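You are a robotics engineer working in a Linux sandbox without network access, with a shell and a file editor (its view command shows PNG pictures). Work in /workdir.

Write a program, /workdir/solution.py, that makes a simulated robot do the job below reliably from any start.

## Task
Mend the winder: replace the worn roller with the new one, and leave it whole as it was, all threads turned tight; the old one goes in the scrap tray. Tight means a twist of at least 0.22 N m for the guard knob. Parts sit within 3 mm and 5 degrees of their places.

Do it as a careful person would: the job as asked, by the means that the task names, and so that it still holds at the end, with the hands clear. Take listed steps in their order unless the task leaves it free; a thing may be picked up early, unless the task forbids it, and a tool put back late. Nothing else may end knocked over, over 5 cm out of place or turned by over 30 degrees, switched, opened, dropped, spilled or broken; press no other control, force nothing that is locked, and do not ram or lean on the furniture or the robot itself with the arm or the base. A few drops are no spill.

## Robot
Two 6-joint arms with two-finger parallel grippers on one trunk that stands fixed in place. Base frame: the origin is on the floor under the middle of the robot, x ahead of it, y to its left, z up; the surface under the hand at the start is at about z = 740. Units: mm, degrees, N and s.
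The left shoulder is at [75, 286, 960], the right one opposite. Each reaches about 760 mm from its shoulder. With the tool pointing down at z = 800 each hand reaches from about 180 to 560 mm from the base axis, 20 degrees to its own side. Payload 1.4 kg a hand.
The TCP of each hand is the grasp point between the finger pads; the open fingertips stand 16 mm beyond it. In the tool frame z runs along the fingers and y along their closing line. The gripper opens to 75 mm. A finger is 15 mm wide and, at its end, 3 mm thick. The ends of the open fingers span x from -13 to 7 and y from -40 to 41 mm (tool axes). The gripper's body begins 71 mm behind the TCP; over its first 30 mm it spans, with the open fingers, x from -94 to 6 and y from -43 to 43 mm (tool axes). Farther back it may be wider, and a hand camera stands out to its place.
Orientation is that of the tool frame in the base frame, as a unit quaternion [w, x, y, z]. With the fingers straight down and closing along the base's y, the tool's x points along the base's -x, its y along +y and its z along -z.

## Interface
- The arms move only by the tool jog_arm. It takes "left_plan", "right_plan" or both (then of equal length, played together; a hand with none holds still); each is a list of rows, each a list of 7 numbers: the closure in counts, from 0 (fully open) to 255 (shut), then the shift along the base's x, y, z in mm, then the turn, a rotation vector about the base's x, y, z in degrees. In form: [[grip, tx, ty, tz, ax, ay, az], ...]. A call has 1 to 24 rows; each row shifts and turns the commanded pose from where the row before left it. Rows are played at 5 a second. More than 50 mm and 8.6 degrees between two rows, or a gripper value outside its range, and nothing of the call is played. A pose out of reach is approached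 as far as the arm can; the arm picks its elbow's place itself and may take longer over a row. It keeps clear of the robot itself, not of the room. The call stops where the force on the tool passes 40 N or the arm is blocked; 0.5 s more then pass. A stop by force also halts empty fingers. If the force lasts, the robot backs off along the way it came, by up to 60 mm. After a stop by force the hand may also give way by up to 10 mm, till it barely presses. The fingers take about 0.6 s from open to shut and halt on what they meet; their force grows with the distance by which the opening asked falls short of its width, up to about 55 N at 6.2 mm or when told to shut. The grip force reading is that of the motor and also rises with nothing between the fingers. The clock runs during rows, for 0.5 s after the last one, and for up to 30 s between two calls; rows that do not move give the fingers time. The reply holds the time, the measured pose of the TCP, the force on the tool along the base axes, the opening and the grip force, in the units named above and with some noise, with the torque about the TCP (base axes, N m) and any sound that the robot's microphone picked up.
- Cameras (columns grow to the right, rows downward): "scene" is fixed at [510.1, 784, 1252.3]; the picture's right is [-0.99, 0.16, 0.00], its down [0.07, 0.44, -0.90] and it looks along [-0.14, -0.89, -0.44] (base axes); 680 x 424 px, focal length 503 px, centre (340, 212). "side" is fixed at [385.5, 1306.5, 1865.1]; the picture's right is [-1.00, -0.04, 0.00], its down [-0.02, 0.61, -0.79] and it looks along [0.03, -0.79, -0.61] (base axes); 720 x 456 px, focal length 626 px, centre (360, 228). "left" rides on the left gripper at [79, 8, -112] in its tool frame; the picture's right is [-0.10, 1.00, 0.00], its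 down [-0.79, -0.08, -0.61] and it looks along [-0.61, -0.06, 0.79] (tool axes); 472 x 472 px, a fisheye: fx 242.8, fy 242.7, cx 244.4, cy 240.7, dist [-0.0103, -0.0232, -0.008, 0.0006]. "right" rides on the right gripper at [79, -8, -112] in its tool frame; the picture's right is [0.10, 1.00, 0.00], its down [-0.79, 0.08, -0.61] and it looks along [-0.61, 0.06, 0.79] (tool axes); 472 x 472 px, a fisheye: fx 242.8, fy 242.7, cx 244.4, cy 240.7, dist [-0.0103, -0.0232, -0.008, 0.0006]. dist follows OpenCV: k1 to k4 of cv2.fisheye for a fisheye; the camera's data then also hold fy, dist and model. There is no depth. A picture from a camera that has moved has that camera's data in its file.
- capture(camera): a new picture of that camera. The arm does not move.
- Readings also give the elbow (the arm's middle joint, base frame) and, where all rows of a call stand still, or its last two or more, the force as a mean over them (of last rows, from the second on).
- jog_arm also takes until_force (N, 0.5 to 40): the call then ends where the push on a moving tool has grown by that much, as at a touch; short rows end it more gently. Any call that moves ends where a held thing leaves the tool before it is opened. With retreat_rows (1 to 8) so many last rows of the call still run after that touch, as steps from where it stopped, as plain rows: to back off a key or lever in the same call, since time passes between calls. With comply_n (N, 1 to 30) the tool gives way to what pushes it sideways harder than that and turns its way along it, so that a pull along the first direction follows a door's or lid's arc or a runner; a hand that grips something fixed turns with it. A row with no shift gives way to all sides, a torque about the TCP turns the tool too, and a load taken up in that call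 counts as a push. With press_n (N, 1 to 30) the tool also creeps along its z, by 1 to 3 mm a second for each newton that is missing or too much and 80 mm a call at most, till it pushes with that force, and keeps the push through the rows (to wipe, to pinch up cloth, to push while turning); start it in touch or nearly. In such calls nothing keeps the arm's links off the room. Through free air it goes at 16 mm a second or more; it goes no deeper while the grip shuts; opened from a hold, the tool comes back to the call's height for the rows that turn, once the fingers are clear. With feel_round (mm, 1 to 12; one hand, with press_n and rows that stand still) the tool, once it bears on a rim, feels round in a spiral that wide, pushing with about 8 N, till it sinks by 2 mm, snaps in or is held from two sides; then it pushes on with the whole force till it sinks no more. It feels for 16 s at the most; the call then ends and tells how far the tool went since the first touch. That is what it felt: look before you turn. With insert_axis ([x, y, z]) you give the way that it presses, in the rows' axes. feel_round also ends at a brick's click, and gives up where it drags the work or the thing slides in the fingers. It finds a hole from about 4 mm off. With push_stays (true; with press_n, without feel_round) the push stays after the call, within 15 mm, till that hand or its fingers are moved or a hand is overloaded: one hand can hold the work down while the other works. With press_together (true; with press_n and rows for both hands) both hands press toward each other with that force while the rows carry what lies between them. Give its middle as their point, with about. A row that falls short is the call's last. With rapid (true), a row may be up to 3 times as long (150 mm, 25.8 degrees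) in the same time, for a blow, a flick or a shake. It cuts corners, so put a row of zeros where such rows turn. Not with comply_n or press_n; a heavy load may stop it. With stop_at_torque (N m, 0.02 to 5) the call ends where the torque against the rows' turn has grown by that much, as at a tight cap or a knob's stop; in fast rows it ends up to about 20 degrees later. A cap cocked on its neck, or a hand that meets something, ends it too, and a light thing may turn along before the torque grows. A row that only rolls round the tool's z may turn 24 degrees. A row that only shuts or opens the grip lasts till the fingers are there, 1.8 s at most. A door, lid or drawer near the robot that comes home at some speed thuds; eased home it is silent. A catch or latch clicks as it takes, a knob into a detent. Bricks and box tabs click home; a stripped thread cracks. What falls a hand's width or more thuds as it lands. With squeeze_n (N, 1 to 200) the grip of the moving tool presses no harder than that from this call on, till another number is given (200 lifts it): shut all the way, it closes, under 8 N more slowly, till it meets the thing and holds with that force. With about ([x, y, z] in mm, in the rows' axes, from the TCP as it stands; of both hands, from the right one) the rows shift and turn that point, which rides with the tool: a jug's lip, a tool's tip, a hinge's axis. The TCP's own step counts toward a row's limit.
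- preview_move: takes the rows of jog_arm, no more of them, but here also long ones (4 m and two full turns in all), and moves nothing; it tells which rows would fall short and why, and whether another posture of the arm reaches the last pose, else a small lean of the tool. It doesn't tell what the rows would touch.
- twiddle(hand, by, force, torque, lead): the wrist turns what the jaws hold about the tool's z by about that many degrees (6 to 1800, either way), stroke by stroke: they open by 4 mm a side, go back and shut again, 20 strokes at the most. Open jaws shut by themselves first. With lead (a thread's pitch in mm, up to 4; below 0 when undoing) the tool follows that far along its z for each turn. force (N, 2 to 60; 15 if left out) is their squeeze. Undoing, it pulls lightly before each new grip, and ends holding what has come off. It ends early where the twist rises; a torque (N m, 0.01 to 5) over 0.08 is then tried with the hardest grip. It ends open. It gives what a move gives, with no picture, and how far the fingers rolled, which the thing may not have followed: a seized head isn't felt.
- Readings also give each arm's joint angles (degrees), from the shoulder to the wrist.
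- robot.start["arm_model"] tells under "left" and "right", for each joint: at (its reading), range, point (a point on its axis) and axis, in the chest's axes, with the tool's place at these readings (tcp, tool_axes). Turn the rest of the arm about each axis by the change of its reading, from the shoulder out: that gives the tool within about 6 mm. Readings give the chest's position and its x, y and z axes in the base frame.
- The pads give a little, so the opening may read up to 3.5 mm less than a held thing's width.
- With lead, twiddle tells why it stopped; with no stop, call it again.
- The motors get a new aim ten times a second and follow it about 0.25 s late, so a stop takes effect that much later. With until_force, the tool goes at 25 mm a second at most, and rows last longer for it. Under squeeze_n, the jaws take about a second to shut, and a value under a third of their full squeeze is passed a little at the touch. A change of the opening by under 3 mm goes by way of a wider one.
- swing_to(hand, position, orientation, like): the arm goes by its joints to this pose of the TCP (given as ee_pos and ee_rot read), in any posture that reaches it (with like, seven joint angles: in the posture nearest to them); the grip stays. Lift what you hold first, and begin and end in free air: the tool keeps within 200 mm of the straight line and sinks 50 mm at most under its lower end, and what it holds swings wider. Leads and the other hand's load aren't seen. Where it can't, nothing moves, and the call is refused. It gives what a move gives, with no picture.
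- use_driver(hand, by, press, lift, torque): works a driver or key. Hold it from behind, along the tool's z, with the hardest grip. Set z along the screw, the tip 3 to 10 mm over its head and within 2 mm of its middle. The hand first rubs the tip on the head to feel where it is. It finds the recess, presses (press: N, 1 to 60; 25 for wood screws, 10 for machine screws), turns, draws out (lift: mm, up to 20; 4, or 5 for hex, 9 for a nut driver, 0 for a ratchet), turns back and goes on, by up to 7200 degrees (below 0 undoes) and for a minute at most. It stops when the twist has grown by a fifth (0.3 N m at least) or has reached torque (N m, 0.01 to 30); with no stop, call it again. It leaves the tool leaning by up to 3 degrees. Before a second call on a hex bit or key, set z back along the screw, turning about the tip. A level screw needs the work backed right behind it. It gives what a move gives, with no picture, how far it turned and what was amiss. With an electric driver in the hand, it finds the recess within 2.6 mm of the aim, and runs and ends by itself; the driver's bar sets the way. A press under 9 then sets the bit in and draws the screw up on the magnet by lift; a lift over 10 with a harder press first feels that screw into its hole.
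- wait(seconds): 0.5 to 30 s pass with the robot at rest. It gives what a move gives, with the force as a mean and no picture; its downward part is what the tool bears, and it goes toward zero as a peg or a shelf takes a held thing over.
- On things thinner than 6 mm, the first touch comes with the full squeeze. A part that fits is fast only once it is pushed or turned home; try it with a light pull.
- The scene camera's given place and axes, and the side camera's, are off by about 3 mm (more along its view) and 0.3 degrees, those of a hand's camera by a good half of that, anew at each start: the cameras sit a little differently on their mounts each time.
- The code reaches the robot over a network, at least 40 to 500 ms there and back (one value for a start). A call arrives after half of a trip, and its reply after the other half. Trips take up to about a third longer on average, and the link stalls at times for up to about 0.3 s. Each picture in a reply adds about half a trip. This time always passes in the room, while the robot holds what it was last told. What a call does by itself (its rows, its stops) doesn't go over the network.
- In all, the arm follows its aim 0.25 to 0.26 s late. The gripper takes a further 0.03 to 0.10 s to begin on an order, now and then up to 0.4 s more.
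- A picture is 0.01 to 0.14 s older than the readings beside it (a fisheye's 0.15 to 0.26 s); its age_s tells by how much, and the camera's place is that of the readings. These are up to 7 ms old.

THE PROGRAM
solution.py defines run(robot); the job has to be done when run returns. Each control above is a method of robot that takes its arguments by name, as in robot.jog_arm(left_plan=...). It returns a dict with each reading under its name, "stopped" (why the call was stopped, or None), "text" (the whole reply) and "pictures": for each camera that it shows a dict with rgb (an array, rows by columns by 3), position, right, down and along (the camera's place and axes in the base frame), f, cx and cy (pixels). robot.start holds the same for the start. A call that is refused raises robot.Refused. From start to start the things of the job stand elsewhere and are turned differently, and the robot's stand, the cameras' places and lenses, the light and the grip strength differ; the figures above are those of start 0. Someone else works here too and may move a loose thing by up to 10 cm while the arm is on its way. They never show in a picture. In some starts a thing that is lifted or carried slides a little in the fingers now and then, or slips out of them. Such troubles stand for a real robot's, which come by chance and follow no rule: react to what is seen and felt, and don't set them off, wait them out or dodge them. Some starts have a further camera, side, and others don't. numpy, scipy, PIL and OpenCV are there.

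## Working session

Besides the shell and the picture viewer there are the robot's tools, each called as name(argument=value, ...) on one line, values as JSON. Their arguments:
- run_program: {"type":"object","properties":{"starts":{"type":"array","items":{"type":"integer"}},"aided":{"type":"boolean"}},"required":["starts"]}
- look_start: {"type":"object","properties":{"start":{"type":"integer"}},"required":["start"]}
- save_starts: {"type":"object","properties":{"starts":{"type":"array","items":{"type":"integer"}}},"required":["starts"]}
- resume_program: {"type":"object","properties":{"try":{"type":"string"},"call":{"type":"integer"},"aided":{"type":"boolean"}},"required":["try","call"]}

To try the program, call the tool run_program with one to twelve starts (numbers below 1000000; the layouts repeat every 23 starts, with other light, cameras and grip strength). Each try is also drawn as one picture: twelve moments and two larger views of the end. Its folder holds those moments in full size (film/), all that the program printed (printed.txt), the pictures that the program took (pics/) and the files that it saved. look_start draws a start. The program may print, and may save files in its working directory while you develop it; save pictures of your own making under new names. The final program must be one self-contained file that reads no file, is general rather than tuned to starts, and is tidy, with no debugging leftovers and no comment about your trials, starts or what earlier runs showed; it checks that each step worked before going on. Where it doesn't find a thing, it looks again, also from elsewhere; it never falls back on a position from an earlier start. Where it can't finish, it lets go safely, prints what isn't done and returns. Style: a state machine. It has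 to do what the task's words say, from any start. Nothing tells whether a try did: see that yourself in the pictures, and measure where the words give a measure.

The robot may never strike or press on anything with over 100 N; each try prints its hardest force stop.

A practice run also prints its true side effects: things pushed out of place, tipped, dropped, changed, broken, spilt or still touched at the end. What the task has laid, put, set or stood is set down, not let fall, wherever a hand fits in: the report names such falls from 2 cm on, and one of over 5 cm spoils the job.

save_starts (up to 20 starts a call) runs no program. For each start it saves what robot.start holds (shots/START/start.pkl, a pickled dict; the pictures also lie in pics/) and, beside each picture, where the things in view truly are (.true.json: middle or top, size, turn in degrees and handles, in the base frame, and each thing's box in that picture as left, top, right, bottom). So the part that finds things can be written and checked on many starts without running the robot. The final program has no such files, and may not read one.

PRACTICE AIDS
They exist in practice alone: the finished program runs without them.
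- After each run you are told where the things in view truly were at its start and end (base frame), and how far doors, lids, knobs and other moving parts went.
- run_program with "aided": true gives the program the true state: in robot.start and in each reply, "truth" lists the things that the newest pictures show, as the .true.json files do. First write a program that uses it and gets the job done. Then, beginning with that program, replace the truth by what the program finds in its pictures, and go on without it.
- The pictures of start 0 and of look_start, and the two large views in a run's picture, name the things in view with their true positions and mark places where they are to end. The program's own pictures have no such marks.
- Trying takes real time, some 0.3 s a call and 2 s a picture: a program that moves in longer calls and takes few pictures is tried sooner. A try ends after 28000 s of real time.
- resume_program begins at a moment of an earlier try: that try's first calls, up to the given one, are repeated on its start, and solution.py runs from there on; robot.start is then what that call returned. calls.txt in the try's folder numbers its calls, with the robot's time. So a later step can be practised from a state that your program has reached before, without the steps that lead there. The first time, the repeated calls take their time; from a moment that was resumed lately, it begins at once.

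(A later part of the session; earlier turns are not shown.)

```bash
cd /workdir && cat src/a_head.py src/b_view.py
```

```text
"""Mend the coil winder: swap the worn feed roller for the new one.

All places are in the winder's frame: the origin lies on the table midway between the two
roller pins, x points away from the robot, y towards the wire spool, z up. Units: mm, degrees.
"""
import copy
import functools

import cv2
import numpy as np
from scipy.spatial.transform import Rotation

UP = np.array([0.0, 0.0, 1.0])
TABLE_HEIGHT = 740.0

# The winder's dimensions: boxes are (low corner, high corner).
TABLE_BOX = ((-1000, -1000, -50), (1000, 1000, 0))
PLATE_BOX = ((-70, -210, 0), (70, 190, 4))
BLOCK_BOX = ((-60, -100, 4), (60, 100, 40))
FITTINGS = (
    ((29, -166, 4), (56, -124, 71)),     # the mandrel's post
    ((-67, -150, 50), (30, -140, 60)),   # the mandrel
    ((-10, -65, 40), (10, -45, 93)),     # the knob's post and stud
    ((-27, -5, 40), (-18, 5, 87)),       # the roller's pin
    ((0, -22, 40), (45, 22, 87)),        # the idler with its collar
    ((-7, 48, 40), (7, 86, 63)),         # the wire guide
    ((-29, 105, 4), (29, 187, 88)),      # the spool
)
WORK_AREA = ((-190, -620, 0), (190, 450, 130))
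PIN_TOP, STUD_TOP = 87.0, 93.0
THREAD_PITCH = 1.25


class Trouble(Exception):
    """A step that cannot be finished."""


# ---------------------------------------------------------------- geometry

def vec(*values):
    return np.array(values, float)


def norm(v):
    return float(np.linalg.norm(v))


def turn(rotvec):
    """The rotation matrix of a rotation vector in degrees."""
    return Rotation.from_rotvec(np.radians(rotvec)).as_matrix()


def rotvec(matrix):
    return Rotation.from_matrix(matrix).as_rotvec(degrees=True)


def nearest_rotation(matrix):
    u, _, v = np.linalg.svd(matrix)
    return u @ v


class Pose:
    """A rigid placement: position p and axes R."""

    def __init__(self, p, R=None):
        self.p = np.array(p, float)
        self.R = np.eye(3) if R is None else R

    def __mul__(self, other):
        return Pose(self.at(other.p), self.R @ other.R)

    def at(self, points):
        return np.asarray(points, float) @ self.R.T + self.p

    def inverse(self):
        return Pose(-self.R.T @ self.p, self.R.T)

    def shifted(self, shift):
        return Pose(self.p + shift, self.R)

    def nudged(self, step):
        """Shifted by step[:3] and turned about its own origin by step[3:]."""
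        return Pose(self.p + step[:3], turn(step[3:6]) @ self.R)

    def to(self, other):
        """The step that nudges this pose onto the other."""
        return np.r_[other.p - self.p, rotvec(other.R @ self.R.T)]


def pointing_down(position, yaw=0.0, lean=0.0):
    """The tool with its fingers down, turned by yaw, its tips swung away from its camera by lean."""
    return Pose(position, turn([0, 0, yaw]) @ turn([0, -lean, 0]) @ np.diag([-1.0, 1.0, -1.0]))


def standing(position, yaw=0.0):
    return Pose(position, turn([0, 0, yaw]))


def tilt_of(pose):
    return float(np.degrees(np.arccos(np.clip(pose.R[2, 2], -1, 1))))


def yaw_of(pose):
    return float(np.degrees(np.arctan2(-pose.R[0, 1], pose.R[1, 1])))


def cheapest(options, surcharge):
    """The least cost and its option, of (cost, option) pairs; the surcharge is reckoned only where it can matter."""
    best = (np.inf, None)
    for cost, option in sorted(options, key=lambda pair: pair[0]):
        if cost >= best[0]:
            break
        cost += surcharge(option)
        if cost < best[0]:
            best = (cost, option)
    return best


def clearance(points, boxes):
    """The least distance from any of the points to any of the boxes; below 0 inside one."""
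    boxes = np.array(boxes, float)
    beyond = np.maximum(boxes[:, 0] - points[:, None], points[:, None] - boxes[:, 1])
    return float((np.linalg.norm(np.maximum(beyond, 0), axis=2) + np.minimum(beyond.max(axis=2), 0)).min())


# ---------------------------------------------------------------- pictures

class View:
    """One picture with its camera. `told` is the camera's pose as read, `pose` the best estimate."""

    def __init__(self, picture):
        axes = np.array([picture["right"], picture["down"], picture["along"]], float).T
        self.told = self.pose = Pose(picture["position"], nearest_rotation(axes))
        self.focal = vec(picture["f"], picture.get("fy", picture["f"]))
        self.centre = vec(picture["cx"], picture["cy"])
        self.dist = np.array(picture["dist"], float) if "dist" in picture else None
        self.rgb = np.array(picture["rgb"], np.float32, order="C")
        self.gain = self._balance()

    def _balance(self):
        """Channel gains that bring the beige table, which fills much of a picture, to one colour."""
        pixels = self.rgb[::3, ::3].reshape(-1, 3)
        r, g, b = pixels.T
        total = r + g + b + 1e-3
        beige = (total > 180) & (r < 245) & (abs(r - g) < 0.07 * total)
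        beige &= (g - b > 0.035 * total) & (g - b < 0.17 * total)
        if beige.sum() < 200:
            return np.ones(3, np.float32)
        return (vec(160, 150, 118) / np.median(pixels[beige], axis=0)).astype(np.float32)

    def placed(self, pose):
        view = copy.copy(self)
        view.pose = pose
        return view

    def black_out(self, points):
        """Hide whatever lies within the outline of these points."""
        hull = cv2.convexHull(self.pixels(points).round().astype(np.int32))
        cv2.fillConvexPoly(self.rgb, hull, (0, 0, 0))
        cv2.polylines(self.rgb, [hull], True, (0, 0, 0), 5)

    def _stretch(self, angle):
        a2, k = angle * angle, self.dist
        return 1 + a2 * (k[0] + a2 * (k[1] + a2 * (k[2] + a2 * k[3])))

    def pixels(self, points):
        c = (np.asarray(points, float) - self.pose.p) @ self.pose.R
        if self.dist is None:
            return self.centre + self.focal * c[..., :2] / np.maximum(c[..., 2:], 1e-3)
        radius = np.linalg.norm(c[..., :2], axis=-1, keepdims=True) + 1e-9
        angle = np.minimum(np.arctan2(radius, c[..., 2:]), 1.35)
        return self.centre + self.focal * c[..., :2] * angle * self._stretch(angle) / radius

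    def rays(self, pixels):
        xy = (np.asarray(pixels, float) - self.centre) / self.focal
        radius = np.linalg.norm(xy, axis=-1, keepdims=True) + 1e-9
        angle = np.arctan(radius)
        if self.dist is not None:
            for _ in range(8):
                angle = np.minimum(radius / self._stretch(angle), 1.35)
        return np.concatenate([np.sin(angle) * xy / radius, np.cos(angle)], axis=-1) @ self.pose.R.T

    def on_level(self, pixels, z):
        rays = self.rays(pixels)
        return self.pose.p + rays * (z - self.pose.p[2]) / np.minimum(rays[..., 2:], -1e-3)

    def colours(self, pixels):
        """Balanced colours at a 2-D array of pixels; black outside the picture."""
        return cv2.remap(self.rgb, pixels.astype(np.float32), None, cv2.INTER_LINEAR) * self.gain

    def plan(self, xs, ys, z):
        """The colours of the level z seen from above, rows along x and columns along y."""
        x, y = np.meshgrid(xs, ys, indexing="ij")
        return self.colours(self.pixels(np.stack([x, y, np.full(x.shape, float(z))], axis=-1)))


def shares(colours):
    total = colours.sum(axis=-1) + 1e-3
    return colours[..., 0] / total, colours[..., 1] / total, colours[..., 2] / total, total / 3


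def is_green(colours):
    r, g, b, light = shares(colours)
    return (g - r > 0.09) & (g > b - 0.01) & (light > 12)


def is_yellow(colours):
    r, g, b, light = shares(colours)
    return (b < 0.21) & (g > 0.62 * r) & (g < r) & (light > 25)


def is_orange(colours):
    r, g, b, light = shares(colours)
    return (b < 0.2) & (g <= 0.65 * r) & (g - b > 0.3 * (r - g)) & (light > 25)


def is_red(colours):
    r, g, b, light = shares(colours)
    return (g < 0.65 * r) & (g - b < 0.25 * (r - g)) & (light > 15)


def is_brown(colours):
    r, g, b, light = shares(colours)
    return (light > 15) & (light < 85) & (r - g > 0.035) & (g > 0.6 * r) & (g - b < 0.085)


def is_pale(colours):
    r, g, b, light = shares(colours)
    return (light > 58) & (abs(g - r) < 0.035) & ((r + g) / 2 - b < 0.065)


def is_seen(colours):
    return colours.sum(axis=-1) > 30


def is_table(colours):
    r, g, b, light = shares(colours)
    return (light > 68) & (abs(g - r) < 0.06) & (g - b < 0.15)


def is_ground(colours):
    return is_green(colours) | is_table(colours) & ~is_pale(colours)


def find_edges(view, outline, inside, outside, reach):
    """Look across a projected outline for the step from an `inside` to an `outside` colour.

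    The outline holds points, their tangents and their outward directions. Returns the points that
    have such a step within `reach` pixels, the steps' pixels, and the outline's normals there.
    """
    points, tangent, away = outline
    here = view.pixels(points)
    along = view.pixels(points + 0.5 * tangent) - here
    normal = along[:, ::-1] * (1, -1) / (np.linalg.norm(along, axis=1, keepdims=True) + 1e-9)
    normal *= np.where(((view.pixels(points + 0.5 * away) - here) * normal).sum(axis=1) < 0, -1, 1)[:, None]
    half, pitch = 10, 0.25
    offsets = np.arange(-reach - half * pitch, reach + half * pitch + 0.01, pitch)
    profile = view.colours(here[:, None] + normal[:, None] * offsets[:, None])
    before, after = profile[:, :-2 * half], profile[:, 2 * half:]
    contrast = after - before
    contrast /= np.linalg.norm(contrast, axis=-1, keepdims=True) + 1e-3
    slope = ((profile[:, half + 2:-half + 2] - profile[:, half - 2:-half - 2]) * contrast).sum(axis=-1)
    slope *= inside(before) & outside(after)
    best, rows = slope.argmax(axis=1), np.arange(len(points))
    window = profile[rows[:, None], best[:, None] + np.arange(2 * half + 1)]
    level = (window * contrast[rows, best][:, None]).sum(axis=-1)
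    rise = np.clip(np.diff(level, axis=1)[:, half - 6:half + 6], 0, None) ** 2
    middle = (rise * np.arange(-5.5, 6)).sum(axis=1) / (rise.sum(axis=1) + 1e-6)
    found = offsets[best + half] + middle * pitch
    good = slope[rows, best] > 6
    return points[good], (here + normal * found[:, None])[good], normal[good]


def hidden(eye, points, boxes, margin=0.0):
    """Which points have one of the boxes between them and the eye."""
    sight = eye - points + 1e-9
    blocked = np.zeros(len(points), bool)
    for low, high in boxes:
        t0, t1 = (vec(*low) - margin - points) / sight, (vec(*high) + margin - points) / sight
        enter, leave = np.minimum(t0, t1).max(axis=1), np.maximum(t0, t1).min(axis=1)
        blocked |= (enter < leave) & (leave > 0) & (enter < 1)
    return blocked
```

```bash
cd /workdir && cat src/c_winder.py
```

```text
def fit_edges(misfit_at, reaches, doubt, rough=0.35):
    """Find the step that lays a model's outline on a picture's edges.

    `misfit_at(step, reach)` looks for edges about the model moved by the step and returns a function
    that gives their distances in pixels for any step. `doubt` is the step's covariance beforehand.
    Returns the step, its covariance, and the number of edge points that agree with it.
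    """
    size, prior = len(doubt), np.linalg.inv(doubt)
    step = np.zeros(size)
    for reach in reaches:
        misfit = misfit_at(step, reach)
        residual = misfit(step)
        if len(residual) < 8:
            return np.zeros(size), doubt, 0
        jacobian = np.stack([misfit(step + 0.01 * e) - residual for e in np.eye(size)], axis=1) / 0.01
        scale = max(rough, reach / 5)
        for _ in range(5):
            weight = 1 / (1 + (residual / scale) ** 2) / (2 * scale) ** 2
            information = jacobian.T @ (weight[:, None] * jacobian) + prior
            step = step - np.linalg.solve(information, jacobian.T @ (weight * residual) + prior @ step)
            residual = misfit(step)
    return step, np.linalg.inv(information), int((abs(residual) < 2 * rough).sum())


def distances(view, points, pixels, normals):
    return ((view.pixels(points) - pixels) * normals).sum(axis=1)


# ---------------------------------------------------------------- shapes

class Wall:
    """An upright wall round a convex solid or a hole: points on its rim, and the ways that it faces."""

    def __init__(self, rim, away, foot, top):
        self.rim, self.away, self.foot, self.top = rim, away, foot, top
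        self.middle = self.points().mean(axis=0)

    @classmethod
    def round(cls, radius, foot, top, centre=(0, 0), hole=False):
        angles = np.linspace(0, 2 * np.pi, int(24 + 2 * radius), endpoint=False)
        spokes = np.c_[np.cos(angles), np.sin(angles), 0 * angles]
        return cls(vec(*centre, 0) + radius * spokes, -spokes if hole else spokes, foot, top)

    @classmethod
    def box(cls, low, high, spacing=3.0):
        corners = vec([low[0], low[1], 0], [high[0], low[1], 0], [high[0], high[1], 0], [low[0], high[1], 0])
        rim, away = [], []
        for a, b in zip(corners, np.roll(corners, -1, axis=0)):
            along = (b - a) / norm(b - a)
            steps = np.arange(3, norm(b - a) - 2.9, spacing)
            rim.append(a + np.outer(steps, along))
            away.append(np.tile(np.cross(along, UP), (len(steps), 1)))
        return cls(np.vstack(rim), np.vstack(away), low[2], high[2])

    def outline(self, eye):
        """The wall's silhouette from the eye: points, their tangents and their outward directions."""
        facing = ((eye - self.rim) * self.away).sum(axis=1) > 0
        upper, lower = facing != (eye[2] > self.top), facing != (eye[2] < self.foot)
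        away = np.vstack([self.away[upper], self.away[lower]])
        points = np.vstack([self.rim[upper] + self.top * UP, self.rim[lower] + self.foot * UP])
        return points, np.cross(UP, away), away

    def points(self):
        return np.vstack([self.rim + self.foot * UP, self.rim + self.top * UP])


class Part:
    """A loose thing. The origin of its frame lies under the place where it is gripped, level with its foot.

    Its `body` has the part's colour and its `marks` have another; `holes` add to its outline.
    `tilts` are the angles by which it can be tipped over and still rest.
    """

    def __init__(self, name, colour, body, marks=(), holes=(), tilts=(0,), seat=None,
                 width=0.0, grip_height=0.0, weight=0.0, rough=0.4):
        self.name, self.colour, self.body, self.marks, self.holes = name, colour, body, marks, holes
        self.tilts, self.is_round = tilts, len(tilts) > 1
        self.seat = None if seat is None else Pose(seat)
        self.width, self.grip_height, self.weight, self.rough = width, grip_height, weight, rough
        self.points = np.vstack([wall.points()[::2] for wall in (*body, *marks)])
        self.middle = body[0].middle

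    def outline(self, eye):
        return [np.vstack(column) for column in zip(*(wall.outline(eye) for wall in (self.body[0], *self.holes)))]

    def box(self, place):
        points = place.at(self.points)
        return points.min(axis=0), points.max(axis=0)

    @functools.cache
    def rest(self, tilt):
        """The part's pose when it rests on the origin, tipped over by this angle."""
        axes = turn([0, tilt, 0])
        return Pose([-axes[0, 2] * self.middle[2], 0, -(self.points @ axes[2]).min()], axes)

    def stances(self, place):
        """Each way to face the part: a frame on the ground under it, and the part's tilt in that frame."""
        if not self.is_round:
            return [(place, 0)]
        foot = vec(*place.at(self.middle)[:2], self.box(place)[0][2])
        tilt = 90 * round(tilt_of(place) / 90)
        if tilt != 90:
            return [(standing(foot, yaw), signed) for yaw in range(-120, 121, 15) for signed in {tilt, -tilt}]
        yaw = np.degrees(np.arctan2(place.R[1, 2], place.R[0, 2]))
        ways = ((0, 90), (180, -90)) + (() if 180 in self.tilts else ((0, -90), (180, 90)))
        return [(standing(foot, yaw + back), signed) for back, signed in ways]

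    @functools.cache
    def hold(self, lean, tilt=0, higher=0):
        """The part's pose in the tool frame when it is gripped at this lean, and so much higher than is best."""
        rest, axes = self.rest(tilt), pointing_down(UP, lean=lean).R
        height = rest.at(self.middle)[2] if tilt else min(self.grip_height + higher, self.points[:, 2].max() - 1)
        height = max(height, 3 + ((PAD - FINGERTIP) @ axes[2]).max())
        return Pose(height * UP - axes @ PAD, axes).inverse() * rest


PAD = vec(-2, 0, 8)                                # the middle of the pads, and their lower corners, in the tool frame
FINGERTIP = vec((5, 0, 16), (-13, 0, 16))
PLATE = Wall.box(*PLATE_BOX)
TYRE, HUB = [Wall.round(22, 0, 24)], [Wall.round(11, 0, 0), Wall.round(11, 24, 24)]

KNOB = Part("guard knob", is_red, [Wall.round(16.3, 14, 26)], [Wall.round(9.5, 0, 14)], tilts=(0, 90, 180),
            seat=(0, -55, 85), width=32.6, grip_height=14, rough=0.9)
GUARD = Part("guard", is_yellow, [Wall.box((-38, -78, 0), (38, 22, 3)), Wall.box((-4, -18, 3), (4, 18, 24))],
             holes=[Wall.round(5.6, 0.8, 3, centre, hole=True) for centre in ((-22.5, -6), (0, -61))],
             seat=(0, 6, 81), width=35.5, grip_height=15, weight=2.0)
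COLLAR = Part("collar", is_pale, [Wall.round(10, 0, 14)], tilts=(0, 90),
              seat=(-22.5, 0, 67), width=18.7, grip_height=11.5)
WORN_ROLLER = Part("worn roller", is_brown, TYRE, HUB, tilts=(0, 90),
                   seat=(-22.5, 0, 43), width=43.2, grip_height=13, rough=0.7)
NEW_ROLLER = Part("new roller", is_orange, TYRE, HUB, [Wall.round(11, 24, 24, hole=True)], tilts=(0, 90),
                  seat=(-22.5, 0, 43), width=43.2, grip_height=13)
TRAY = Part("scrap tray", is_red, [Wall.box((-75, -55, 0), (75, 55, 28), 5.0)], rough=0.7)
TRAY_FLOOR = 4.0


# ---------------------------------------------------------------- finding things

def spot_winder(view):
    """The winder's rough pose in the base frame, from its green plate; None if it is not in view."""
    pitch = 5.0
    xs, ys = np.arange(0, 900, pitch), np.arange(-750, 750, pitch)
    colours = view.placed(view.told).plan(xs, ys, TABLE_HEIGHT + 15)
    evidence = (1.0 * is_green(colours) + 0.5 * is_yellow(colours) - 0.7 * is_table(colours)).astype(np.float32)
    grid = np.stack(np.meshgrid(*[np.arange(-250, 251, pitch)] * 2, indexing="ij"), axis=-1)
    best = (0.25, None)
    for yaw in range(-60, 61, 3):
        local = grid @ turn([0, 0, yaw])[:2, :2]
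        beyond = np.maximum(PLATE_BOX[0][:2] - local, local - PLATE_BOX[1][:2]).max(axis=-1)
        shape = ((beyond < 0) - 0.6 * ((beyond > 0) & (beyond < 30))).astype(np.float32)
        score = cv2.filter2D(evidence, -1, shape / (beyond < 0).sum(), borderType=cv2.BORDER_CONSTANT)
        i, j = np.unravel_index(score.argmax(), score.shape)
        if score[i, j] > best[0]:
            best = (score[i, j], standing([xs[i], ys[j], TABLE_HEIGHT], yaw))
    return best[1]


def plate_edges(view, reach):
    outline = PLATE.outline(view.pose.p)
    in_sight = ~hidden(view.pose.p, outline[0], (BLOCK_BOX,) + FITTINGS, 1.5)
    return find_edges(view, [column[in_sight] for column in outline], is_green, is_table, reach)


def fit_part(view, part, place, spread, reaches=(8, 4, 2, 2)):
    """Move a part's place, by about `spread` at most, onto its outline in a picture.

    Returns the better place, and the share of the outline in view that agrees with it.
    """
    def seen_from(step):
        return view.placed(place.nudged(step).inverse() * view.pose)

    def misfit_at(step, reach):
        local = seen_from(step)
        edges = find_edges(local, part.outline(local.pose.p), part.colour,
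                           lambda colours: is_seen(colours) & ~part.colour(colours), reach)
        return lambda trial: distances(seen_from(trial), *edges)

    step, _, agreeing = fit_edges(misfit_at, reaches, np.diag(np.square(spread) + 1e-4), part.rough)
    local = seen_from(step)
    in_view = is_seen(local.colours(local.pixels(part.outline(local.pose.p)[0])[None]))
    return place.nudged(step), agreeing / max(in_view.sum(), 0.5 * in_view.size)


def fit_resting(view, part, place):
    """The part's place, slid over its ground onto its outline in a picture."""
    can_turn = not part.is_round or 45 < tilt_of(place) < 135
    return fit_part(view, part, place, vec(10, 10, 0, 0, 0, 10 * can_turn))


def likeness(view, part, place):
    """How well the picture shows the part at this place, from 0 to 1."""
    pixels = view.pixels(place.at(part.points))
    border = 0.1 * np.ptp(pixels, axis=0) + 2
    low, high = pixels.min(axis=0) - border, pixels.max(axis=0) + border
    pitch = (high - low).max() / 48
    colours = view.colours(np.stack(np.meshgrid(*[np.arange(a, b, pitch) for a, b in zip(low, high)]), axis=-1))
    drawn = np.zeros(colours.shape[:2], np.uint8)
    for wall in sorted((*part.body, *part.marks), key=lambda wall: -norm(place.at(wall.middle) - view.pose.p)):
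        corners = ((view.pixels(place.at(wall.points())) - low) * 16 / pitch).astype(np.int32)
        cv2.fillConvexPoly(drawn, cv2.convexHull(corners), 1 if wall in part.body else 2, shift=4)
    coloured, seen = part.colour(colours), is_seen(colours)
    marked = seen & ~coloured & ~is_ground(colours)
    agreeing = ((drawn == 1) & coloured).sum() + ((drawn == 2) & marked).sum()
    return agreeing / max((((drawn > 0) | coloured) & seen).sum(), 0.75 * (drawn > 0).sum(), 1)


def rating(view, part, place, share):
    return 0.65 * likeness(view, part, place) + 0.35 * share


def is_on_seat(view, part):
    place, share = fit_part(view, part, part.seat, vec(2, 2, 1, 0, 0, 0))
    return rating(view, part, place, share) > 0.58 and norm(place.p - part.seat.p) < 5


def ground_under(point, grounds):
    """The height of the highest of these boxes under a point."""
    return max(high[2] for low, high in grounds if low[0] < point[0] < high[0] and low[1] < point[1] < high[1])


def patches(view, part):
    """The pixels round each patch of the part's colour that could be a thing of its own."""
    mask = part.colour(cv2.GaussianBlur(view.rgb, (3, 3), 0) * view.gain).astype(np.uint8)
    mask = cv2.morphologyEx(mask, cv2.MORPH_OPEN, np.ones((3, 3)))
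    contours, _ = cv2.findContours(mask, cv2.RETR_EXTERNAL, cv2.CHAIN_APPROX_NONE)
    for contour in contours:
        if cv2.contourArea(contour) > 40:
            pixels = contour[:, 0].astype(float)
            around = view.colours(1.5 * pixels[None] - 0.5 * pixels.mean(axis=0))
            if (is_ground(around) | is_red(around) | is_yellow(around)).mean() > 0.3:
                yield pixels


def guess_places(view, part, grounds):
    """The places on these grounds at which the part would make one of the picture's patches of its colour."""
    size = np.sort(np.ptp(part.points, axis=0))
    for pixels in patches(view, part):
        for level in {high[2] for _, high in grounds}:
            points = view.on_level(pixels, level + part.middle[2])
            centre, sides, angle = cv2.minAreaRect(points[:, :2].astype(np.float32))
            middle = vec(*centre, level + part.middle[2])[None]
            if not (0.55 * size[2] < max(sides) < 1.2 * size[2] + 45 and min(sides) > 0.35 * size[1]):
                continue
            if clearance(middle, [WORK_AREA]) > 0 or ground_under(centre, grounds) != level:
                continue
            if hidden(view.pose.p, middle + 6 * UP, (BLOCK_BOX,) + FITTINGS)[0]:
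                continue
            for tilt in part.tilts:
                rest = part.rest(tilt)
                spot = view.on_level(view.pixels(middle[0]), level + rest.at(part.middle)[2])
                yaws = angle + np.arange(0, 360, 90) if not part.is_round else range(0, 360, 20) if tilt == 90 else [0]
                for yaw in yaws:
                    place = standing([0, 0, level], yaw) * rest
                    yield place.shifted(spot - place.at(part.middle))


def spot_part(view, part, grounds, expected=None):
    """Where the part rests in this picture, or None."""
    guesses = sorted(guess_places(view, part, grounds), key=lambda place: -likeness(view, part, place))
    tries = [guess for tilt in part.tilts for guess in [g for g in guesses if abs(tilt_of(g) - tilt) < 45][:4]]
    best = (0.55, None)
    for guess in tries + [expected] * (expected is not None):
        place, share = fit_resting(view, part, guess)
        score = rating(view, part, place, share)
        if expected is not None:
            moved = expected.to(place)
            score += 0.06 * (norm(moved[:3]) < 8 and norm(moved[3:]) < 25) - 0.001 * max(0, norm(moved[:3]) - 150)
        if score > best[0]:
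            best = (score, place)
    return best[1]
```

```bash
cd /workdir && cat src/d_arm.py
```

```text
# ---------------------------------------------------------------- the arms

JOINTS = [0, 1, 3, 4, 5, 6]
EASY_POSTURE = vec(20, 35, 80, 55, 90, 0)
FULL_OPENING = 75.0
SHOULDER = np.eye(6)[1]
STAND_BOX = vec((-500, -600, -900), (168, 600, -105))    # from the chest
STIFFNESS = vec(1.4, 1.4, 1.4, 0.4, 0.4, 0.15)           # N m per degree
LAG = vec(0.58, 0.25, 0.6, 1.0, 0.9, 0.9)                # degrees by which friction holds a joint back,
LAG_PER_LEVER = vec(0, 3.9, 2.0, 0, 0, 0)                # and how that grows per metre of lever
LOCAL_DOUBT = vec(1.3, 1.3, 1.3, 0.35, 0.35, 0.2)


def grid_points(xs, ys, zs):
    return np.stack(np.meshgrid(xs, ys, zs), axis=-1).reshape(-1, 3).astype(float)


def finger_points(opening, side):
    """Points on one wedge-shaped finger, in the tool frame."""
    back, out, depth = grid_points(np.linspace(0, 1, 6), (0, 1), np.arange(0, 73, 9)).T
    thickness = np.interp(depth, (0, 36, 72), (3, 13, 34)) * (1 - 0.5 * back)
    return np.c_[5 - back * (18 + 1.1 * depth), side * (opening / 2 + out * thickness), 16 - depth]


def palm_points(opening):
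    return grid_points(np.linspace(-94, 4, 6), np.linspace(-1, 1, 7) * (opening / 2 + 30), (-58, -85))


def body_points(opening):
    wrist = grid_points((-80, -45, -10), (-35, 0, 35), (-115, -150, -190))
    stalk = grid_points((10, 25, 40), (-12, 12), (-106,))
    camera = grid_points((62, 79, 96), (-24, 0, 24), (-96, -128))
    return np.vstack([palm_points(opening), wrist, stalk, camera])


def hand_points(opening):
    return np.vstack([finger_points(opening, -1), finger_points(opening, 1), body_points(opening)])


OPEN_HAND = hand_points(60)


def eased(count):
    """Fractions of a way that start and end slowly."""
    even = np.arange(1, count + 1) / count
    return 0.2 * even + 0.8 * even ** 2 * (3 - 2 * even)


class Chain:
    """The kinematics of one arm, in the base frame."""

    def __init__(self, model, chest):
        self.zero = np.array(model["at"], float)[JOINTS]
        self.limits = np.array(model["range"], float)[JOINTS]
        self.points = np.array(model["point"], float)[JOINTS] + chest
        axes = np.array(model["axis"], float)[JOINTS]
        self.axes = axes / np.linalg.norm(axes, axis=1, keepdims=True)
        self.tool = Pose(model["tcp"] + chest, nearest_rotation(np.array(model["tool_axes"], float).T))

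    def forward(self, q):
        """The tool's pose at the joint angles q, and its Jacobian per degree."""
        link, axes, points = Pose(np.zeros(3)), [], []
        for R, axis, point in zip(turn(self.axes * (q - self.zero)[:, None]), self.axes, self.points):
            axes.append(link.R @ axis)
            points.append(link.at(point))
            link = link * Pose(point - R @ point, R)
        tool = link * self.tool
        return tool, np.vstack([np.radians(np.cross(axes, tool.p - np.array(points))).T, np.array(axes).T])

    def pose(self, q):
        return self.forward(q)[0]

    def levers(self, q):
        """How far the tool rises with each joint, in metres per radian."""
        return np.degrees(self.forward(q)[1][2]) / 1000

    def solve(self, pose, q):
        """The joint angles near q that give this pose, or None."""
        for _ in range(25):
            tool, jacobian = self.forward(q)
            error = tool.to(pose)
            if abs(error).max() < 0.005:
                return q
            step = np.linalg.solve(jacobian.T @ jacobian + 1e-3 * np.eye(6), jacobian.T @ error)
            q = q + step * min(1.0, 25 / abs(step).max())
        return None

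    def margin(self, q):
        return float(np.minimum(q - self.limits[:, 0], self.limits[:, 1] - q).min())


class Arm:
    """One arm: where it truly is in the winder's frame, and moves that allow for its joints' friction."""

    def __init__(self, robot, hand):
        start = robot.start
        self.robot, self.hand = robot, hand
        chest = np.array(start["chest position"], float)
        self.chain, self.stand = Chain(start["arm_model"][hand], chest), STAND_BOX + chest
        self.mount = Pose(start[hand + "_ee_pos"], self.chain.tool.R).inverse() * View(start["pictures"][hand]).told
        self.lag, self.sag = LAG, np.zeros(6)
        self.grip, self.side = 0, 1 if hand == "left" else -1
        self.part = self.held = None
        self._take(start)
        self.rest()
        self.last_seen = self.aim
        self.refer_to(Pose(TABLE_HEIGHT * UP))

    def _take(self, reply):
        hand = self.hand
        self.reply = reply
        self.q = np.array(reply[hand + "_joint angles"], float)[JOINTS]
        tool, jacobian = self.chain.forward(self.q)
        reach = jacobian[:3]
        self.q += reach.T @ np.linalg.solve(reach @ reach.T + 4 * np.eye(3), reply[hand + "_ee_pos"] - tool.p)
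        self.gap = reply[hand + "_finger_gap"]
        self.twist = reply[hand + "_moment"][2]
        return reply

    # -- readings and truth

    def refer_to(self, winder):
        """Take the winder to stand about here in the base frame, and forget what pictures have shown."""
        self.winder = winder
        self.errors = np.zeros(16)
        self.doubt = np.diag(np.r_[1, 1, 1, 4, 2, 2, 40, 40, 8, 4, LOCAL_DOUBT] ** 2)

    def base(self, errors=None):
        """The arm's base frame as seen from the winder."""
        errors = self.errors if errors is None else errors
        return standing(errors[6:9], errors[9]) * self.winder.inverse()

    def _true_pose(self, q, errors):
        """Errors: the joints' offsets (6), the base's shift and turn (4), and a local rest (6)."""
        return (self.base(errors) * self.chain.pose(q + errors[:6])).nudged(errors[10:])

    def pose_at(self, q):
        return self._true_pose(q, self.errors)

    @property
    def pose(self):
        return self.pose_at(self.q)

    def joints_for(self, pose, near=EASY_POSTURE):
        """The joint readings at which the tool truly is at this pose, or None."""
        target = self.base().inverse() * pose.nudged(-self.errors[10:])
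        q = self.chain.solve(target, near + self.errors[:6])
        return None if q is None else q - self.errors[:6]

    def margin_at(self, pose):
        """How many degrees the arm has to spare at this pose, to its limits and its stand; below 0 out of reach."""
        q = self.joints_for(pose)
        if q is None:
            return -90.0
        return min(self.chain.margin(q) - 8, self.room_to_stand(q) / 2 - 5)

    def room_to_stand(self, q):
        return clearance(self.chain.pose(q).at(OPEN_HAND), [self.stand])

    def within_reach(self, pose):
        """The pose with the fingers swung outwards as far as the arm needs to get there, or None."""
        outwards = pose.p - self.base().at(self.chain.points[0])
        axis = np.cross(outwards, UP) / norm(outwards[:2])
        leaning = (Pose(pose.p, turn(axis * angle) @ pose.R) for angle in range(0, 50, 4))
        return next((pose for pose in leaning if self.margin_at(pose) >= 0), None)

    def near(self, pose):
        reached = self.within_reach(pose)
        if reached is None:
            raise Trouble(f"the {self.hand} arm cannot reach {pose.p.round()}")
        return reached

    def capture(self):
        """A new picture, with the hand itself blacked out."""
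        view = View(self.robot.capture(camera=self.hand)["pictures"][self.hand])
        view.pose = self.mount
        for side in (-1, 1):
            finger = finger_points(self.gap, side)
            view.black_out(finger[finger[:, 2] > -21])
            view.black_out(finger[finger[:, 2] < -19])
        view.black_out(np.vstack([palm_points(self.gap), grid_points((-10,), (-45, 45), (-200,))]))
        return view

    def locate(self, view):
        """Correct the readings by the plate's edges in a new picture. Returns how many edge points agree."""
        here = self.chain.pose(self.q)
        moved = self.last_seen.to(here)
        kept = 0.95 * np.exp(-norm(moved[:3]) / 200 - norm(moved[3:]) / 90)
        fading = np.r_[np.ones(10), np.full(6, kept)]
        self.last_seen = here
        self.errors = self.errors * fading
        self.doubt = self.doubt * np.outer(fading, fading)
        self.doubt[10:, 10:] += np.diag(LOCAL_DOUBT ** 2 * (1 - kept ** 2))
        pose = self.pose
        effect = np.stack([pose.to(self._true_pose(self.q, self.errors + 0.01 * e)) for e in np.eye(16)], axis=1) / 0.01
        before = effect @ self.doubt @ effect.T

        def misfit_at(step, reach):
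            edges = plate_edges(view.placed(pose.nudged(step) * self.mount), reach)
            return lambda trial: distances(view.placed(pose.nudged(trial) * self.mount), *edges)

        reaches = (22, 14, 8, 4, 2, 2) if np.trace(before[:3, :3]) > 40 else (8, 4, 2, 2)
        step, after, agreeing = fit_edges(misfit_at, reaches, before)
        if agreeing >= 40:
            gain = self.doubt @ effect.T @ np.linalg.inv(before)
            self.errors = self.errors + gain @ step
            self.errors[10:] += self.pose.to(pose.nudged(step))
            self.doubt = self.doubt - gain @ (before - after) @ gain.T
        view.pose = self.pose * self.mount
        return agreeing

    def look(self):
        view = self.capture()
        self.locate(view)
        return view

    # -- moves

    def play(self, path, **options):
        """Command a list of joint angles, one a row, allowing for the weight in the hand."""
        offset = self.sag + (self.part.weight if self.part else 0) * self.chain.levers(path[-1]) / STIFFNESS
        poses = [self.chain.pose(q + offset) for q in path]
        longest = 3 if options.get("rapid") else 1
        while poses:
            rows = []
            while poses and len(rows) < 24:
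                step = self.aim.to(poses[0])
                size = max(norm(step[:3]) / 48, norm(step[3:]) / 8.4) / longest
                if size > 1:
                    step /= np.ceil(size)
                else:
                    poses.pop(0)
                rows.append([self.grip, *step])
                self.aim = self.aim.nudged(step)
            reply = self._take(self.robot.jog_arm(**{self.hand + "_plan": rows}, **options))
            if reply["stopped"] or "out of reach" in reply["text"]:
                self.rest()
                raise Trouble(f"the {self.hand} arm was stopped: {reply['stopped'] or 'out of reach'}")

    def rest(self):
        """Aim at where the arm is, after a call that has left the aim unknown."""
        reply = self.reply
        position, orientation = reply[self.hand + "_ee_pos"], reply[self.hand + "_ee_rot"]
        self._take(self.robot.swing_to(hand=self.hand, position=position, orientation=orientation,
                                       like=reply[self.hand + "_joint angles"]))
        self.aim = Pose(position, Rotation.from_quat(np.roll(orientation, -1)).as_matrix())

    def lag_at(self, q):
        return self.lag + LAG_PER_LEVER * abs(self.chain.levers(q))

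    def follow(self, path, relax=True, free=False, **options):
        """Run through the joint angles, leading each joint by its friction.

        After a move through `free` air, learn from how far short the joints have stopped.
        """
        path = np.array([self.q] + list(path))
        steps = np.diff(path, axis=0)
        ways = np.clip(steps / np.clip(0.1 * abs(steps).max(axis=0), 0.03, 0.1), -1, 1)
        leads = ways * [self.lag_at(q) for q in path[1:]]
        rows = [path[0] + 0.8 * leads[0], *(path[1:] + leads), path[-1] + leads[-1]]
        self.play(rows + [path[-1]] * relax, **options)
        if free:
            self._learn(path[-1], np.trunc(ways[-1]) * (ways[-1] * (path[-1] - path[0]) > 0.5))

    def _learn(self, wanted, ways):
        miss = np.clip(wanted - self.q, -0.6, 0.6) * abs(ways)
        self.lag = np.clip(self.lag + 0.2 * miss * ways, LAG - 0.5, LAG + 0.5)
        self.sag = np.clip(self.sag + 0.15 * miss, -1, 1)

    def through(self, poses, **options):
        path = [self.q]
        for pose in poses:
            path.append(self.joints_for(pose, path[-1]))
            if path[-1] is None or self.chain.margin(path[-1]) < 3:
                raise Trouble(f"the {self.hand} arm cannot reach {poses[-1].p.round()}")
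        self.follow(path[1:], **options)

    def line(self, pose, speed=60.0, **options):
        """Go straight to the pose."""
        start = self.pose
        step = start.to(pose)
        count = int(np.ceil(1.4 * max(norm(step[:3]) * 5 / speed, norm(step[3:]) / 7.5))) + 1
        self.through([start.nudged(step * part) for part in eased(count)], **options)

    def swing(self, q):
        """Go through free air to these joint angles."""
        before, step = self.q, self.pose.to(self.pose_at(q))
        count = int(np.ceil(1.4 * max(norm(step[:3]) / 30, abs(q - before).max() / 7.5))) + 1
        self.follow([before + (q - before) * part for part in eased(count)], free=True)

    def effects(self):
        """How the tool shifts and turns per degree of each joint."""
        jacobian, axes = self.chain.forward(self.q)[1], self.base().R
        return np.vstack([axes @ jacobian[:3], axes @ jacobian[3:]])

    def arc(self):
        """The tool's shift per millimetre of rise if only the shoulder moves."""
        shift = self.effects()[:3] @ SHOULDER
        return shift / shift[2]

    def dip(self, height):
        """Sink to this height by the shoulder alone, so that no other joint's friction leads the tool astray."""
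        self._nudge(SHOULDER * min(0, height - self.pose.p[2]) / (self.effects()[2] @ SHOULDER))

    def trim(self, pose, above=0.0, within=0.7, height=2.5, lean=1.2, tries=10):
        """Close in, with as few joints as will do, on the place `above` a pose from which a dip leads to it."""
        onto_arc = np.eye(6)
        onto_arc[:2, 2] = -self.arc()[:2]
        weight = onto_arc / vec(within, within, height, lean, lean, lean)[:, None]
        pose = pose.shifted(above * self.arc())
        for _ in range(tries):
            error = weight @ self.pose.to(pose)
            if max(norm(error[:2]), abs(error[2]), norm(error[3:])) < 1:
                return
            effects, scatter = weight @ self.effects(), 0.2 * self.lag_at(self.q)
            best = (np.inf, None)
            for choice in range(1, 64):
                used = np.array([choice >> j & 1 for j in range(6)], bool)
                step = np.zeros(6)
                step[used] = np.linalg.lstsq(effects[:, used], error, rcond=None)[0]
                cost = np.sum((error - effects @ step) ** 2) + np.sum((effects * scatter * used) ** 2)
                if cost < best[0]:
                    best = (cost, step)
            goal = self.q + best[1]
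            self._nudge(best[1])
            self._learn(goal, np.sign(best[1]))

    def _nudge(self, step):
        start, lead = self.q, self.lag_at(self.q) * np.sign(step)
        self.play([start + 0.7 * lead, *(start + lead + part * step for part in (0.33, 0.67, 1, 1)), start + step])

    def _work_fingers(self, grip, **options):
        self.grip = grip
        self._take(self.robot.jog_arm(**{self.hand + "_plan": [[grip, 0, 0, 0, 0, 0, 0]] * 2}, **options))

    def open(self, opening):
        self.part = self.held = None
        self._work_fingers(int(np.clip(round(255 * (1 - opening / FULL_OPENING)), 0, 255)))

    def shut(self, squeeze):
        self._work_fingers(255, squeeze_n=squeeze)
```

```bash
cd /workdir && cat src/e_bench.py
```

```text
# ---------------------------------------------------------------- handling parts

HOVER = 45.0
SQUEEZE = 30.0
LEANS, ALL_LEANS = range(0, 41, 5), range(-40, 51, 5)
SPOTS = [(-120, y) for y in range(-200, 161, 60)] + [(x, y) for x in (-100, -40, 20) for y in (-270, -330, -390)]
LOOKOUTS = ((-110, 60, 0), (-90, 300, 0), (40, 90, -80), (30, 340, -50), (-90, -110, -20))   # the left hand's x, y, yaw
LOOKOUT_HEIGHT = 175.0
OFFSETS = ((0, 0), (0, 0), (1.5, 0), (-1.5, 0), (0, 1.5), (0, -1.5))    # round a pin's middle, one for each attempt


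def opening_for(part):
    return part.width + 17


def lean_of(held):
    """The tool's lean at which a part that is held like this stands upright."""
    return float(np.degrees(np.arctan2(-held.R[0, 2], -held.R[2, 2])))


def beyond(value, allowed):
    return max(0, min(allowed) - value, value - max(allowed))


class Bench:
    """Both arms and where the loose parts are: finding, picking up, carrying and setting down."""

    def __init__(self, robot):
        self.right, self.left = Arm(robot, "right"), Arm(robot, "left")
        self.busy = self.left
        self.places = {part: part.seat for part in (KNOB, GUARD, COLLAR, WORN_ROLLER)}

    def is_seated(self, part):
        return part in self.places and self.places[part] is part.seat

    def obstacles(self, *left_out):
        loose = [part.box(place) for part, place in self.places.items() if part not in left_out]
        return [TABLE_BOX, PLATE_BOX, BLOCK_BOX, *FITTINGS, *loose]

    def grounds(self, part):
        """The boxes on which the part may come to rest."""
        boxes = [TABLE_BOX, PLATE_BOX, BLOCK_BOX]
        for other, height in ((GUARD, 3), (WORN_ROLLER, 24), (NEW_ROLLER, 24), (TRAY, TRAY_FLOOR)):
            if other is not part and other in self.places:
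                low, high = other.box(self.places[other])
                boxes.append((low, (*high[:2], low[2] + height)))
        return boxes

    # -- getting about

    def take_turn(self, arm):
        """Let this arm work, with the other one out at its own side."""
        idle = self.busy
        if idle is not arm:
            self.travel(idle, idle.base() * pointing_down([300, idle.side * 380, TABLE_HEIGHT + 220], lean=10))
            self.busy = arm

    def travel(self, arm, goal):
        """Go to the goal, as low as is clear of everything on the way."""
        start, boxes = arm.pose, self.obstacles()
        shape = hand_points(arm.gap)
        if arm.part:
            shape = np.vstack([shape, arm.held.at(arm.part.points)])
        last = arm.joints_for(arm.near(goal))
        for height in np.arange(min(start.p[2], goal.p[2]), 300, 15):
            first, second = (q if height <= pose.p[2] else arm.joints_for(arm.near(Pose([*pose.p[:2], height], pose.R)))
                             for pose, q in ((start, arm.q), (goal, last)))
            way = first + np.outer(np.linspace(0, 1, 16), second - first)
            if all(clearance(arm.pose_at(q).at(shape), boxes) > 12 and arm.room_to_stand(q) > 3 for q in way):
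                break
        for q in [first] * (first is not arm.q) + [second] + [last] * (second is not last):
            arm.swing(q)

    def lookout(self, arm, number):
        x, y, yaw = LOOKOUTS[number]
        return pointing_down([x, arm.side * y, LOOKOUT_HEIGHT], arm.side * yaw, 10)

    def lift(self, arm, height):
        """Raise the tool straight up to about this height."""
        goal = Pose([*arm.pose.p[:2], height], arm.pose.R)
        for _ in range(3):
            if arm.pose.p[2] < height - 5:
                arm.line(arm.near(goal), speed=40)

    # -- looking

    def see(self, part, view):
        """Note where the part is, if this picture shows it."""
        expected = self.places.get(part)
        by_seat = part.seat is not None and expected is not None and norm((expected.p - part.seat.p)[:2]) < 60
        place = part.seat if by_seat and is_on_seat(view, part) else spot_part(view, part, self.grounds(part), expected)
        if place is not None:
            self.places[part] = place
        return place is not None

    def see_neighbours(self, view, part, point):
        """Note whether other loose parts have been moved near this point."""
        for other, place in self.places.items():
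            if other is not part and place is not other.seat and norm(place.p - point) < 170:
                now = spot_part(view, other, self.grounds(other), place)
                if now is not None and 15 < norm(now.p - place.p) < 120:
                    self.places[other] = now

    def find(self, part):
        """Look for the part: from here, from over its last place, and then all over the table with either hand."""
        first = self.busy
        view = first.look()
        if self.see(part, view):
            return view
        for arm in (first, self.left if first is self.right else self.right):
            lookouts = [self.lookout(arm, number) for number in range(len(LOOKOUTS))]
            if part in self.places:
                over = [*self.places[part].p[:2], LOOKOUT_HEIGHT]
                lookouts = [pointing_down(over, -arm.side * yaw, 10) for yaw in (0, 80)] + lookouts
            for lookout in filter(arm.within_reach, lookouts):
                self.take_turn(arm)
                self.travel(arm, lookout)
                view = arm.look()
                if self.see(part, view):
                    return view
        self.places.pop(part, None)
        raise Trouble(f"the {part.name} is nowhere to be seen")

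    def holds(self, arm):
        return arm.part is not None and abs(arm.gap - arm.part.width) < 4

    def check_hold(self, arm):
        """Make sure that the part is still held, and see whether it has slid down. Returns the picture."""
        part = arm.part
        if not self.holds(arm):
            raise Trouble(f"the {part.name} has slipped out of the fingers")
        view = arm.look()
        place = arm.pose * arm.held
        fits = [fit_part(view, part, place.shifted(-drop * UP), vec(0.7, 0.7, 3, 2, 2, 0.5), (4, 2, 2))
                for drop in (0, 4, 8, 12)]
        ratings = [rating(view, part, *fit) for fit in fits]
        slid = fits[np.argmax(ratings)][0]
        print("   hold", part.name, np.round(ratings, 2), place.to(slid))
        if max(ratings) > 0.45 and place.p[2] - slid.p[2] > 3:
            arm.held = arm.pose.inverse() * slid
        return view

    # -- choosing

    def awkwardness(self, arm, part, place, held):
        """How hard it is for the hand to come down to the part at this place; infinite if it cannot."""
        tool, level = place * held.inverse(), part.box(place)[0][2]
        hand, room = tool.at(hand_points(opening_for(part))), np.inf
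        if place is not part.seat:
            room = clearance(hand, [box for box in self.obstacles(part, TRAY) if box[1][2] > level + 5])
            room = min(room, tool.at(body_points(60))[:, 2].min() - level - 3)
            if room < 0 or hand[:, 2].min() < level - 7:
                return np.inf
        margin = arm.margin_at(tool)
        hover = arm.within_reach(tool.shifted(HOVER * UP)) if margin >= 0 else None
        if hover is None:
            return np.inf
        behind = (hand[:, 0] - 0.45 * hand[:, 2]).max()     # how far the hand stands out towards the leaflet
        return max(0, 6 - margin) + 0.1 * max(0, 15 - room) ** 2 + 0.3 * max(0, behind - 85) + norm(tool.to(hover)[3:])

    def best_grasp(self, arm, part, place, leans):
        """The cost of the best grasp, and the part's place and hold for it. It is to stand upright at one of the leans."""
        if place is part.seat:
            options = [(0.15 * lean, (place, part.hold(lean))) for lean in leans]
        else:
            options = [(0.15 * abs(lean) + 0.03 * abs(yaw_of(stance) + 5 * arm.side) + 3 * beyond(lean + tilt, leans)
                        + 0.8 * higher, (stance * part.rest(tilt), part.hold(lean, tilt, higher)))
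                       for stance, tilt in part.stances(place) for lean in ALL_LEANS
                       for higher in ((0,) if tilt else (0, 10))]
        return cheapest(options, lambda option: self.awkwardness(arm, part, *option))

    def room_for(self, part, place):
        """The space between the part at this place and the other things on the table."""
        footprint = place.at(part.points) * (1, 1, 0)
        return min(clearance(footprint, self.obstacles(part)[1:]), footprint[:, 0].min() - WORK_AREA[0][0] - 15)

    def best_place(self, arm, spots, surcharge):
        """The best way to set the held part down, as nearly upright as can be, on one of these (cost, point) spots."""
        part, lean = arm.part, lean_of(arm.held)
        way = 1 if lean > 0 else -1

        def extra(place):
            cost = self.awkwardness(arm, part, place, arm.held)
            return cost + surcharge(place) if cost < np.inf else cost

        for tilt in part.tilts:
            needed = lean - way * tilt
            askew = [angle for angle in (0, 5, 10, 15) if angle <= max(0, abs(needed) - 30)
                     and beyond(needed - np.sign(needed) * angle, ALL_LEANS) < 3]
            options = [(cost + 0.03 * abs(yaw) + angle,
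                        standing(point, -arm.side * yaw) * part.rest(way * tilt + np.sign(needed) * angle))
                       for cost, point in spots for yaw in range(-75, 121, 15) for angle in askew]
            place = cheapest(options, extra)[1]
            if place is not None:
                return place
        raise Trouble(f"there is no place for the {part.name}")

    def leans_for_seat(self, part):
        """The leans with which the right hand can bring a part down onto its pins."""
        places = (part.seat, Pose([*part.seat.p[:2], STUD_TOP + 20]))
        margins = {lean: min(self.right.margin_at(place * part.hold(lean).inverse()) for place in places)
                   for lean in LEANS}
        return [lean for lean in LEANS if margins[lean] >= min(3, max(margins.values()))]

    # -- picking up and setting down

    def hover_over(self, part, arms, leans):
        """Bring the open hand of the first arm that can over the part, wherever that is by then.

        Returns the arm, and the part's place and hold for the grasp.
        """
        if part not in self.places:
            self.find(part)
        for visits in range(5):
            grasps = ((arm, self.best_grasp(arm, part, self.places[part], leans)[1]) for arm in arms)
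            arm, grasp = next((pair for pair in grasps if pair[1]), (None, None))
            if arm is None:
                raise Trouble(f"no hand can get at the {part.name}")
            hover = arm.near((grasp[0] * grasp[1].inverse()).shifted(HOVER * UP))
            away = arm.pose.to(hover)
            if visits and arm is self.busy and norm(away[:3]) < 18 and norm(away[3:]) < 20:
                return arm, *grasp
            self.take_turn(arm)
            arm.open(opening_for(part))
            self.travel(arm, hover)
            view = arm.look() if self.is_seated(part) else self.find(part)
            self.see_neighbours(view, part, self.places[part].p)
        raise Trouble(f"the {part.name} does not stay where it was seen")

    def pick_up(self, part, arms, leans=LEANS):
        """Take the part with the first of these arms that can. Returns that arm."""
        arm, place, held = self.hover_over(part, arms, leans)
        seated = self.is_seated(part)
        arm.line((place * held.inverse()).shifted(6 * arm.arc()), free=True)
        view = arm.look()
        if not seated:
            place, share = fit_resting(view, part, place)
            print("   between", part.name, round(share, 2), round(likeness(view, part, place), 2))
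            if rating(view, part, place, share) < 0.35:
                raise Trouble(f"the {part.name} is not between the fingers")
        grasp = place * held.inverse()
        arm.trim(grasp, above=6, within=2, height=3.5, lean=1.5, tries=5)
        arm.dip(grasp.p[2])
        arm.shut(SQUEEZE)
        if abs(arm.gap - part.width) > 3:
            raise Trouble(f"the fingers have missed the {part.name}")
        view = arm.look()
        measured, share = fit_resting(view, part, place)
        print("   grasp", part.name, round(share, 2), place.to(measured), "lean", round(lean_of(held)), "tilt", round(tilt_of(place)), "gap", arm.gap)
        arm.part = part
        arm.held = arm.pose.inverse() * (measured if share > 0.4 and norm(measured.p - place.p) < 6 else place)
        del self.places[part]
        self.lift(arm, arm.pose.p[2] + (STUD_TOP + 15 - place.p[2] if seated else 30))
        self.check_hold(arm)
        return arm

    def tool_for(self, arm, place):
        """The tool's pose that has the held part at this place."""
        return place * arm.held.inverse()

    def carry_over(self, arm, place):
        """Bring the held part over this place. Returns the picture from there."""
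        self.travel(arm, self.tool_for(arm, place).shifted(35 * UP))
        return self.check_hold(arm)

    def lower(self, arm, place):
        """Ease the held part down till it rests on something. Returns how far over this place that is."""
        def left():
            return (arm.pose * arm.held).p[2] - place.p[2]

        for _ in range(3):
            goal = arm.pose.shifted(-(max(0, left()) + 7) * UP)
            arm.line(goal, speed=15)
            if arm.pose.p[2] > goal.p[2] + 3.5:
                break
        arm.play([arm.q])
        print("   lowered", _, (arm.pose * arm.held).p - place.p)
        return left()

    def release(self, arm, place):
        part = arm.part
        if not self.holds(arm):
            raise Trouble(f"the {part.name} has slipped out of the fingers")
        self.places[part] = place
        arm.open(opening_for(part))
        self.lift(arm, arm.pose.p[2] + HOVER)
        self.find(part)

    def set_down(self, arm, place):
        """From over the place: set the held part down there, and see how it has come to rest."""
        arm.line(self.tool_for(arm, place).shifted(9 * UP))
        if self.lower(arm, place) > 16:
            raise Trouble(f"the {arm.part.name} does not go all the way down")
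        self.release(arm, place)

    def lay_aside(self, arm, wish, taker, leans=LEANS):
        """Set the held part down on a free spot near the wish, where the arm `taker` can pick it up well."""
        part = arm.part

        def surcharge(place):
            room = self.room_for(part, place)
            return np.inf if room < 8 else 0.2 * max(0, 25 - room) + min(500, self.best_grasp(taker, part, place, leans)[0])

        place = self.best_place(arm, [(0.05 * norm(vec(*spot) - wish), (*spot, 0)) for spot in SPOTS], surcharge)
        self.see_neighbours(self.carry_over(arm, place), part, place.p)
        if self.room_for(part, place) < 5:
            raise Trouble(f"the spot for the {part.name} is no longer free")
        self.set_down(arm, place)

    def fetch(self, part, leans, wish):
        """Get the part into the right hand, to stand upright at one of the leans; move or right it first if need be."""
        arm = self.busy
        for _ in range(6):
            if arm.part:
                self.lay_aside(arm, wish, self.right, leans)
            arm = self.pick_up(part, (self.right, self.left), leans)
            if arm is self.right and beyond(lean_of(arm.held), leans) < 4:
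                return
        raise Trouble(f"the {part.name} cannot be brought upright into the right hand")

    def thread_on(self, part, entries):
        """Lower the held part over its pins, which it meets at these heights, and leave it seated."""
        arm = self.right

        def at(height, offset=(0, 0)):
            return self.tool_for(arm, Pose([*(part.seat.p[:2] + offset), height]))

        self.travel(arm, at(entries[0] + 18))
        for offset in OFFSETS:
            self.check_hold(arm)
            arm.line(at(entries[0], offset).shifted(6 * arm.arc()), speed=30)
            for entry, depth in zip(entries, (*entries[1:], entries[-1] - 13)):
                arm.look()
                arm.trim(at(entry, offset), above=4, height=1.5, lean=1)
                print("   over", entry, (arm.pose * arm.held).p, arm.pose.to(at(entry, offset).shifted(4 * arm.arc())))
                arm.dip(at(depth + 4).p[2])
            print("   in", (arm.pose * arm.held).p, arm.reply["right_ft_force"])
            if arm.pose.p[2] < at(entries[-1] - 3.5).p[2]:
                arm.line(at(part.seat.p[2]), speed=25)
                if self.lower(arm, part.seat) < 5:
                    return self.release(arm, part.seat)
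            self.lift(arm, at(entries[0] + 15).p[2])
        raise Trouble(f"the {part.name} does not go over its pin")
```

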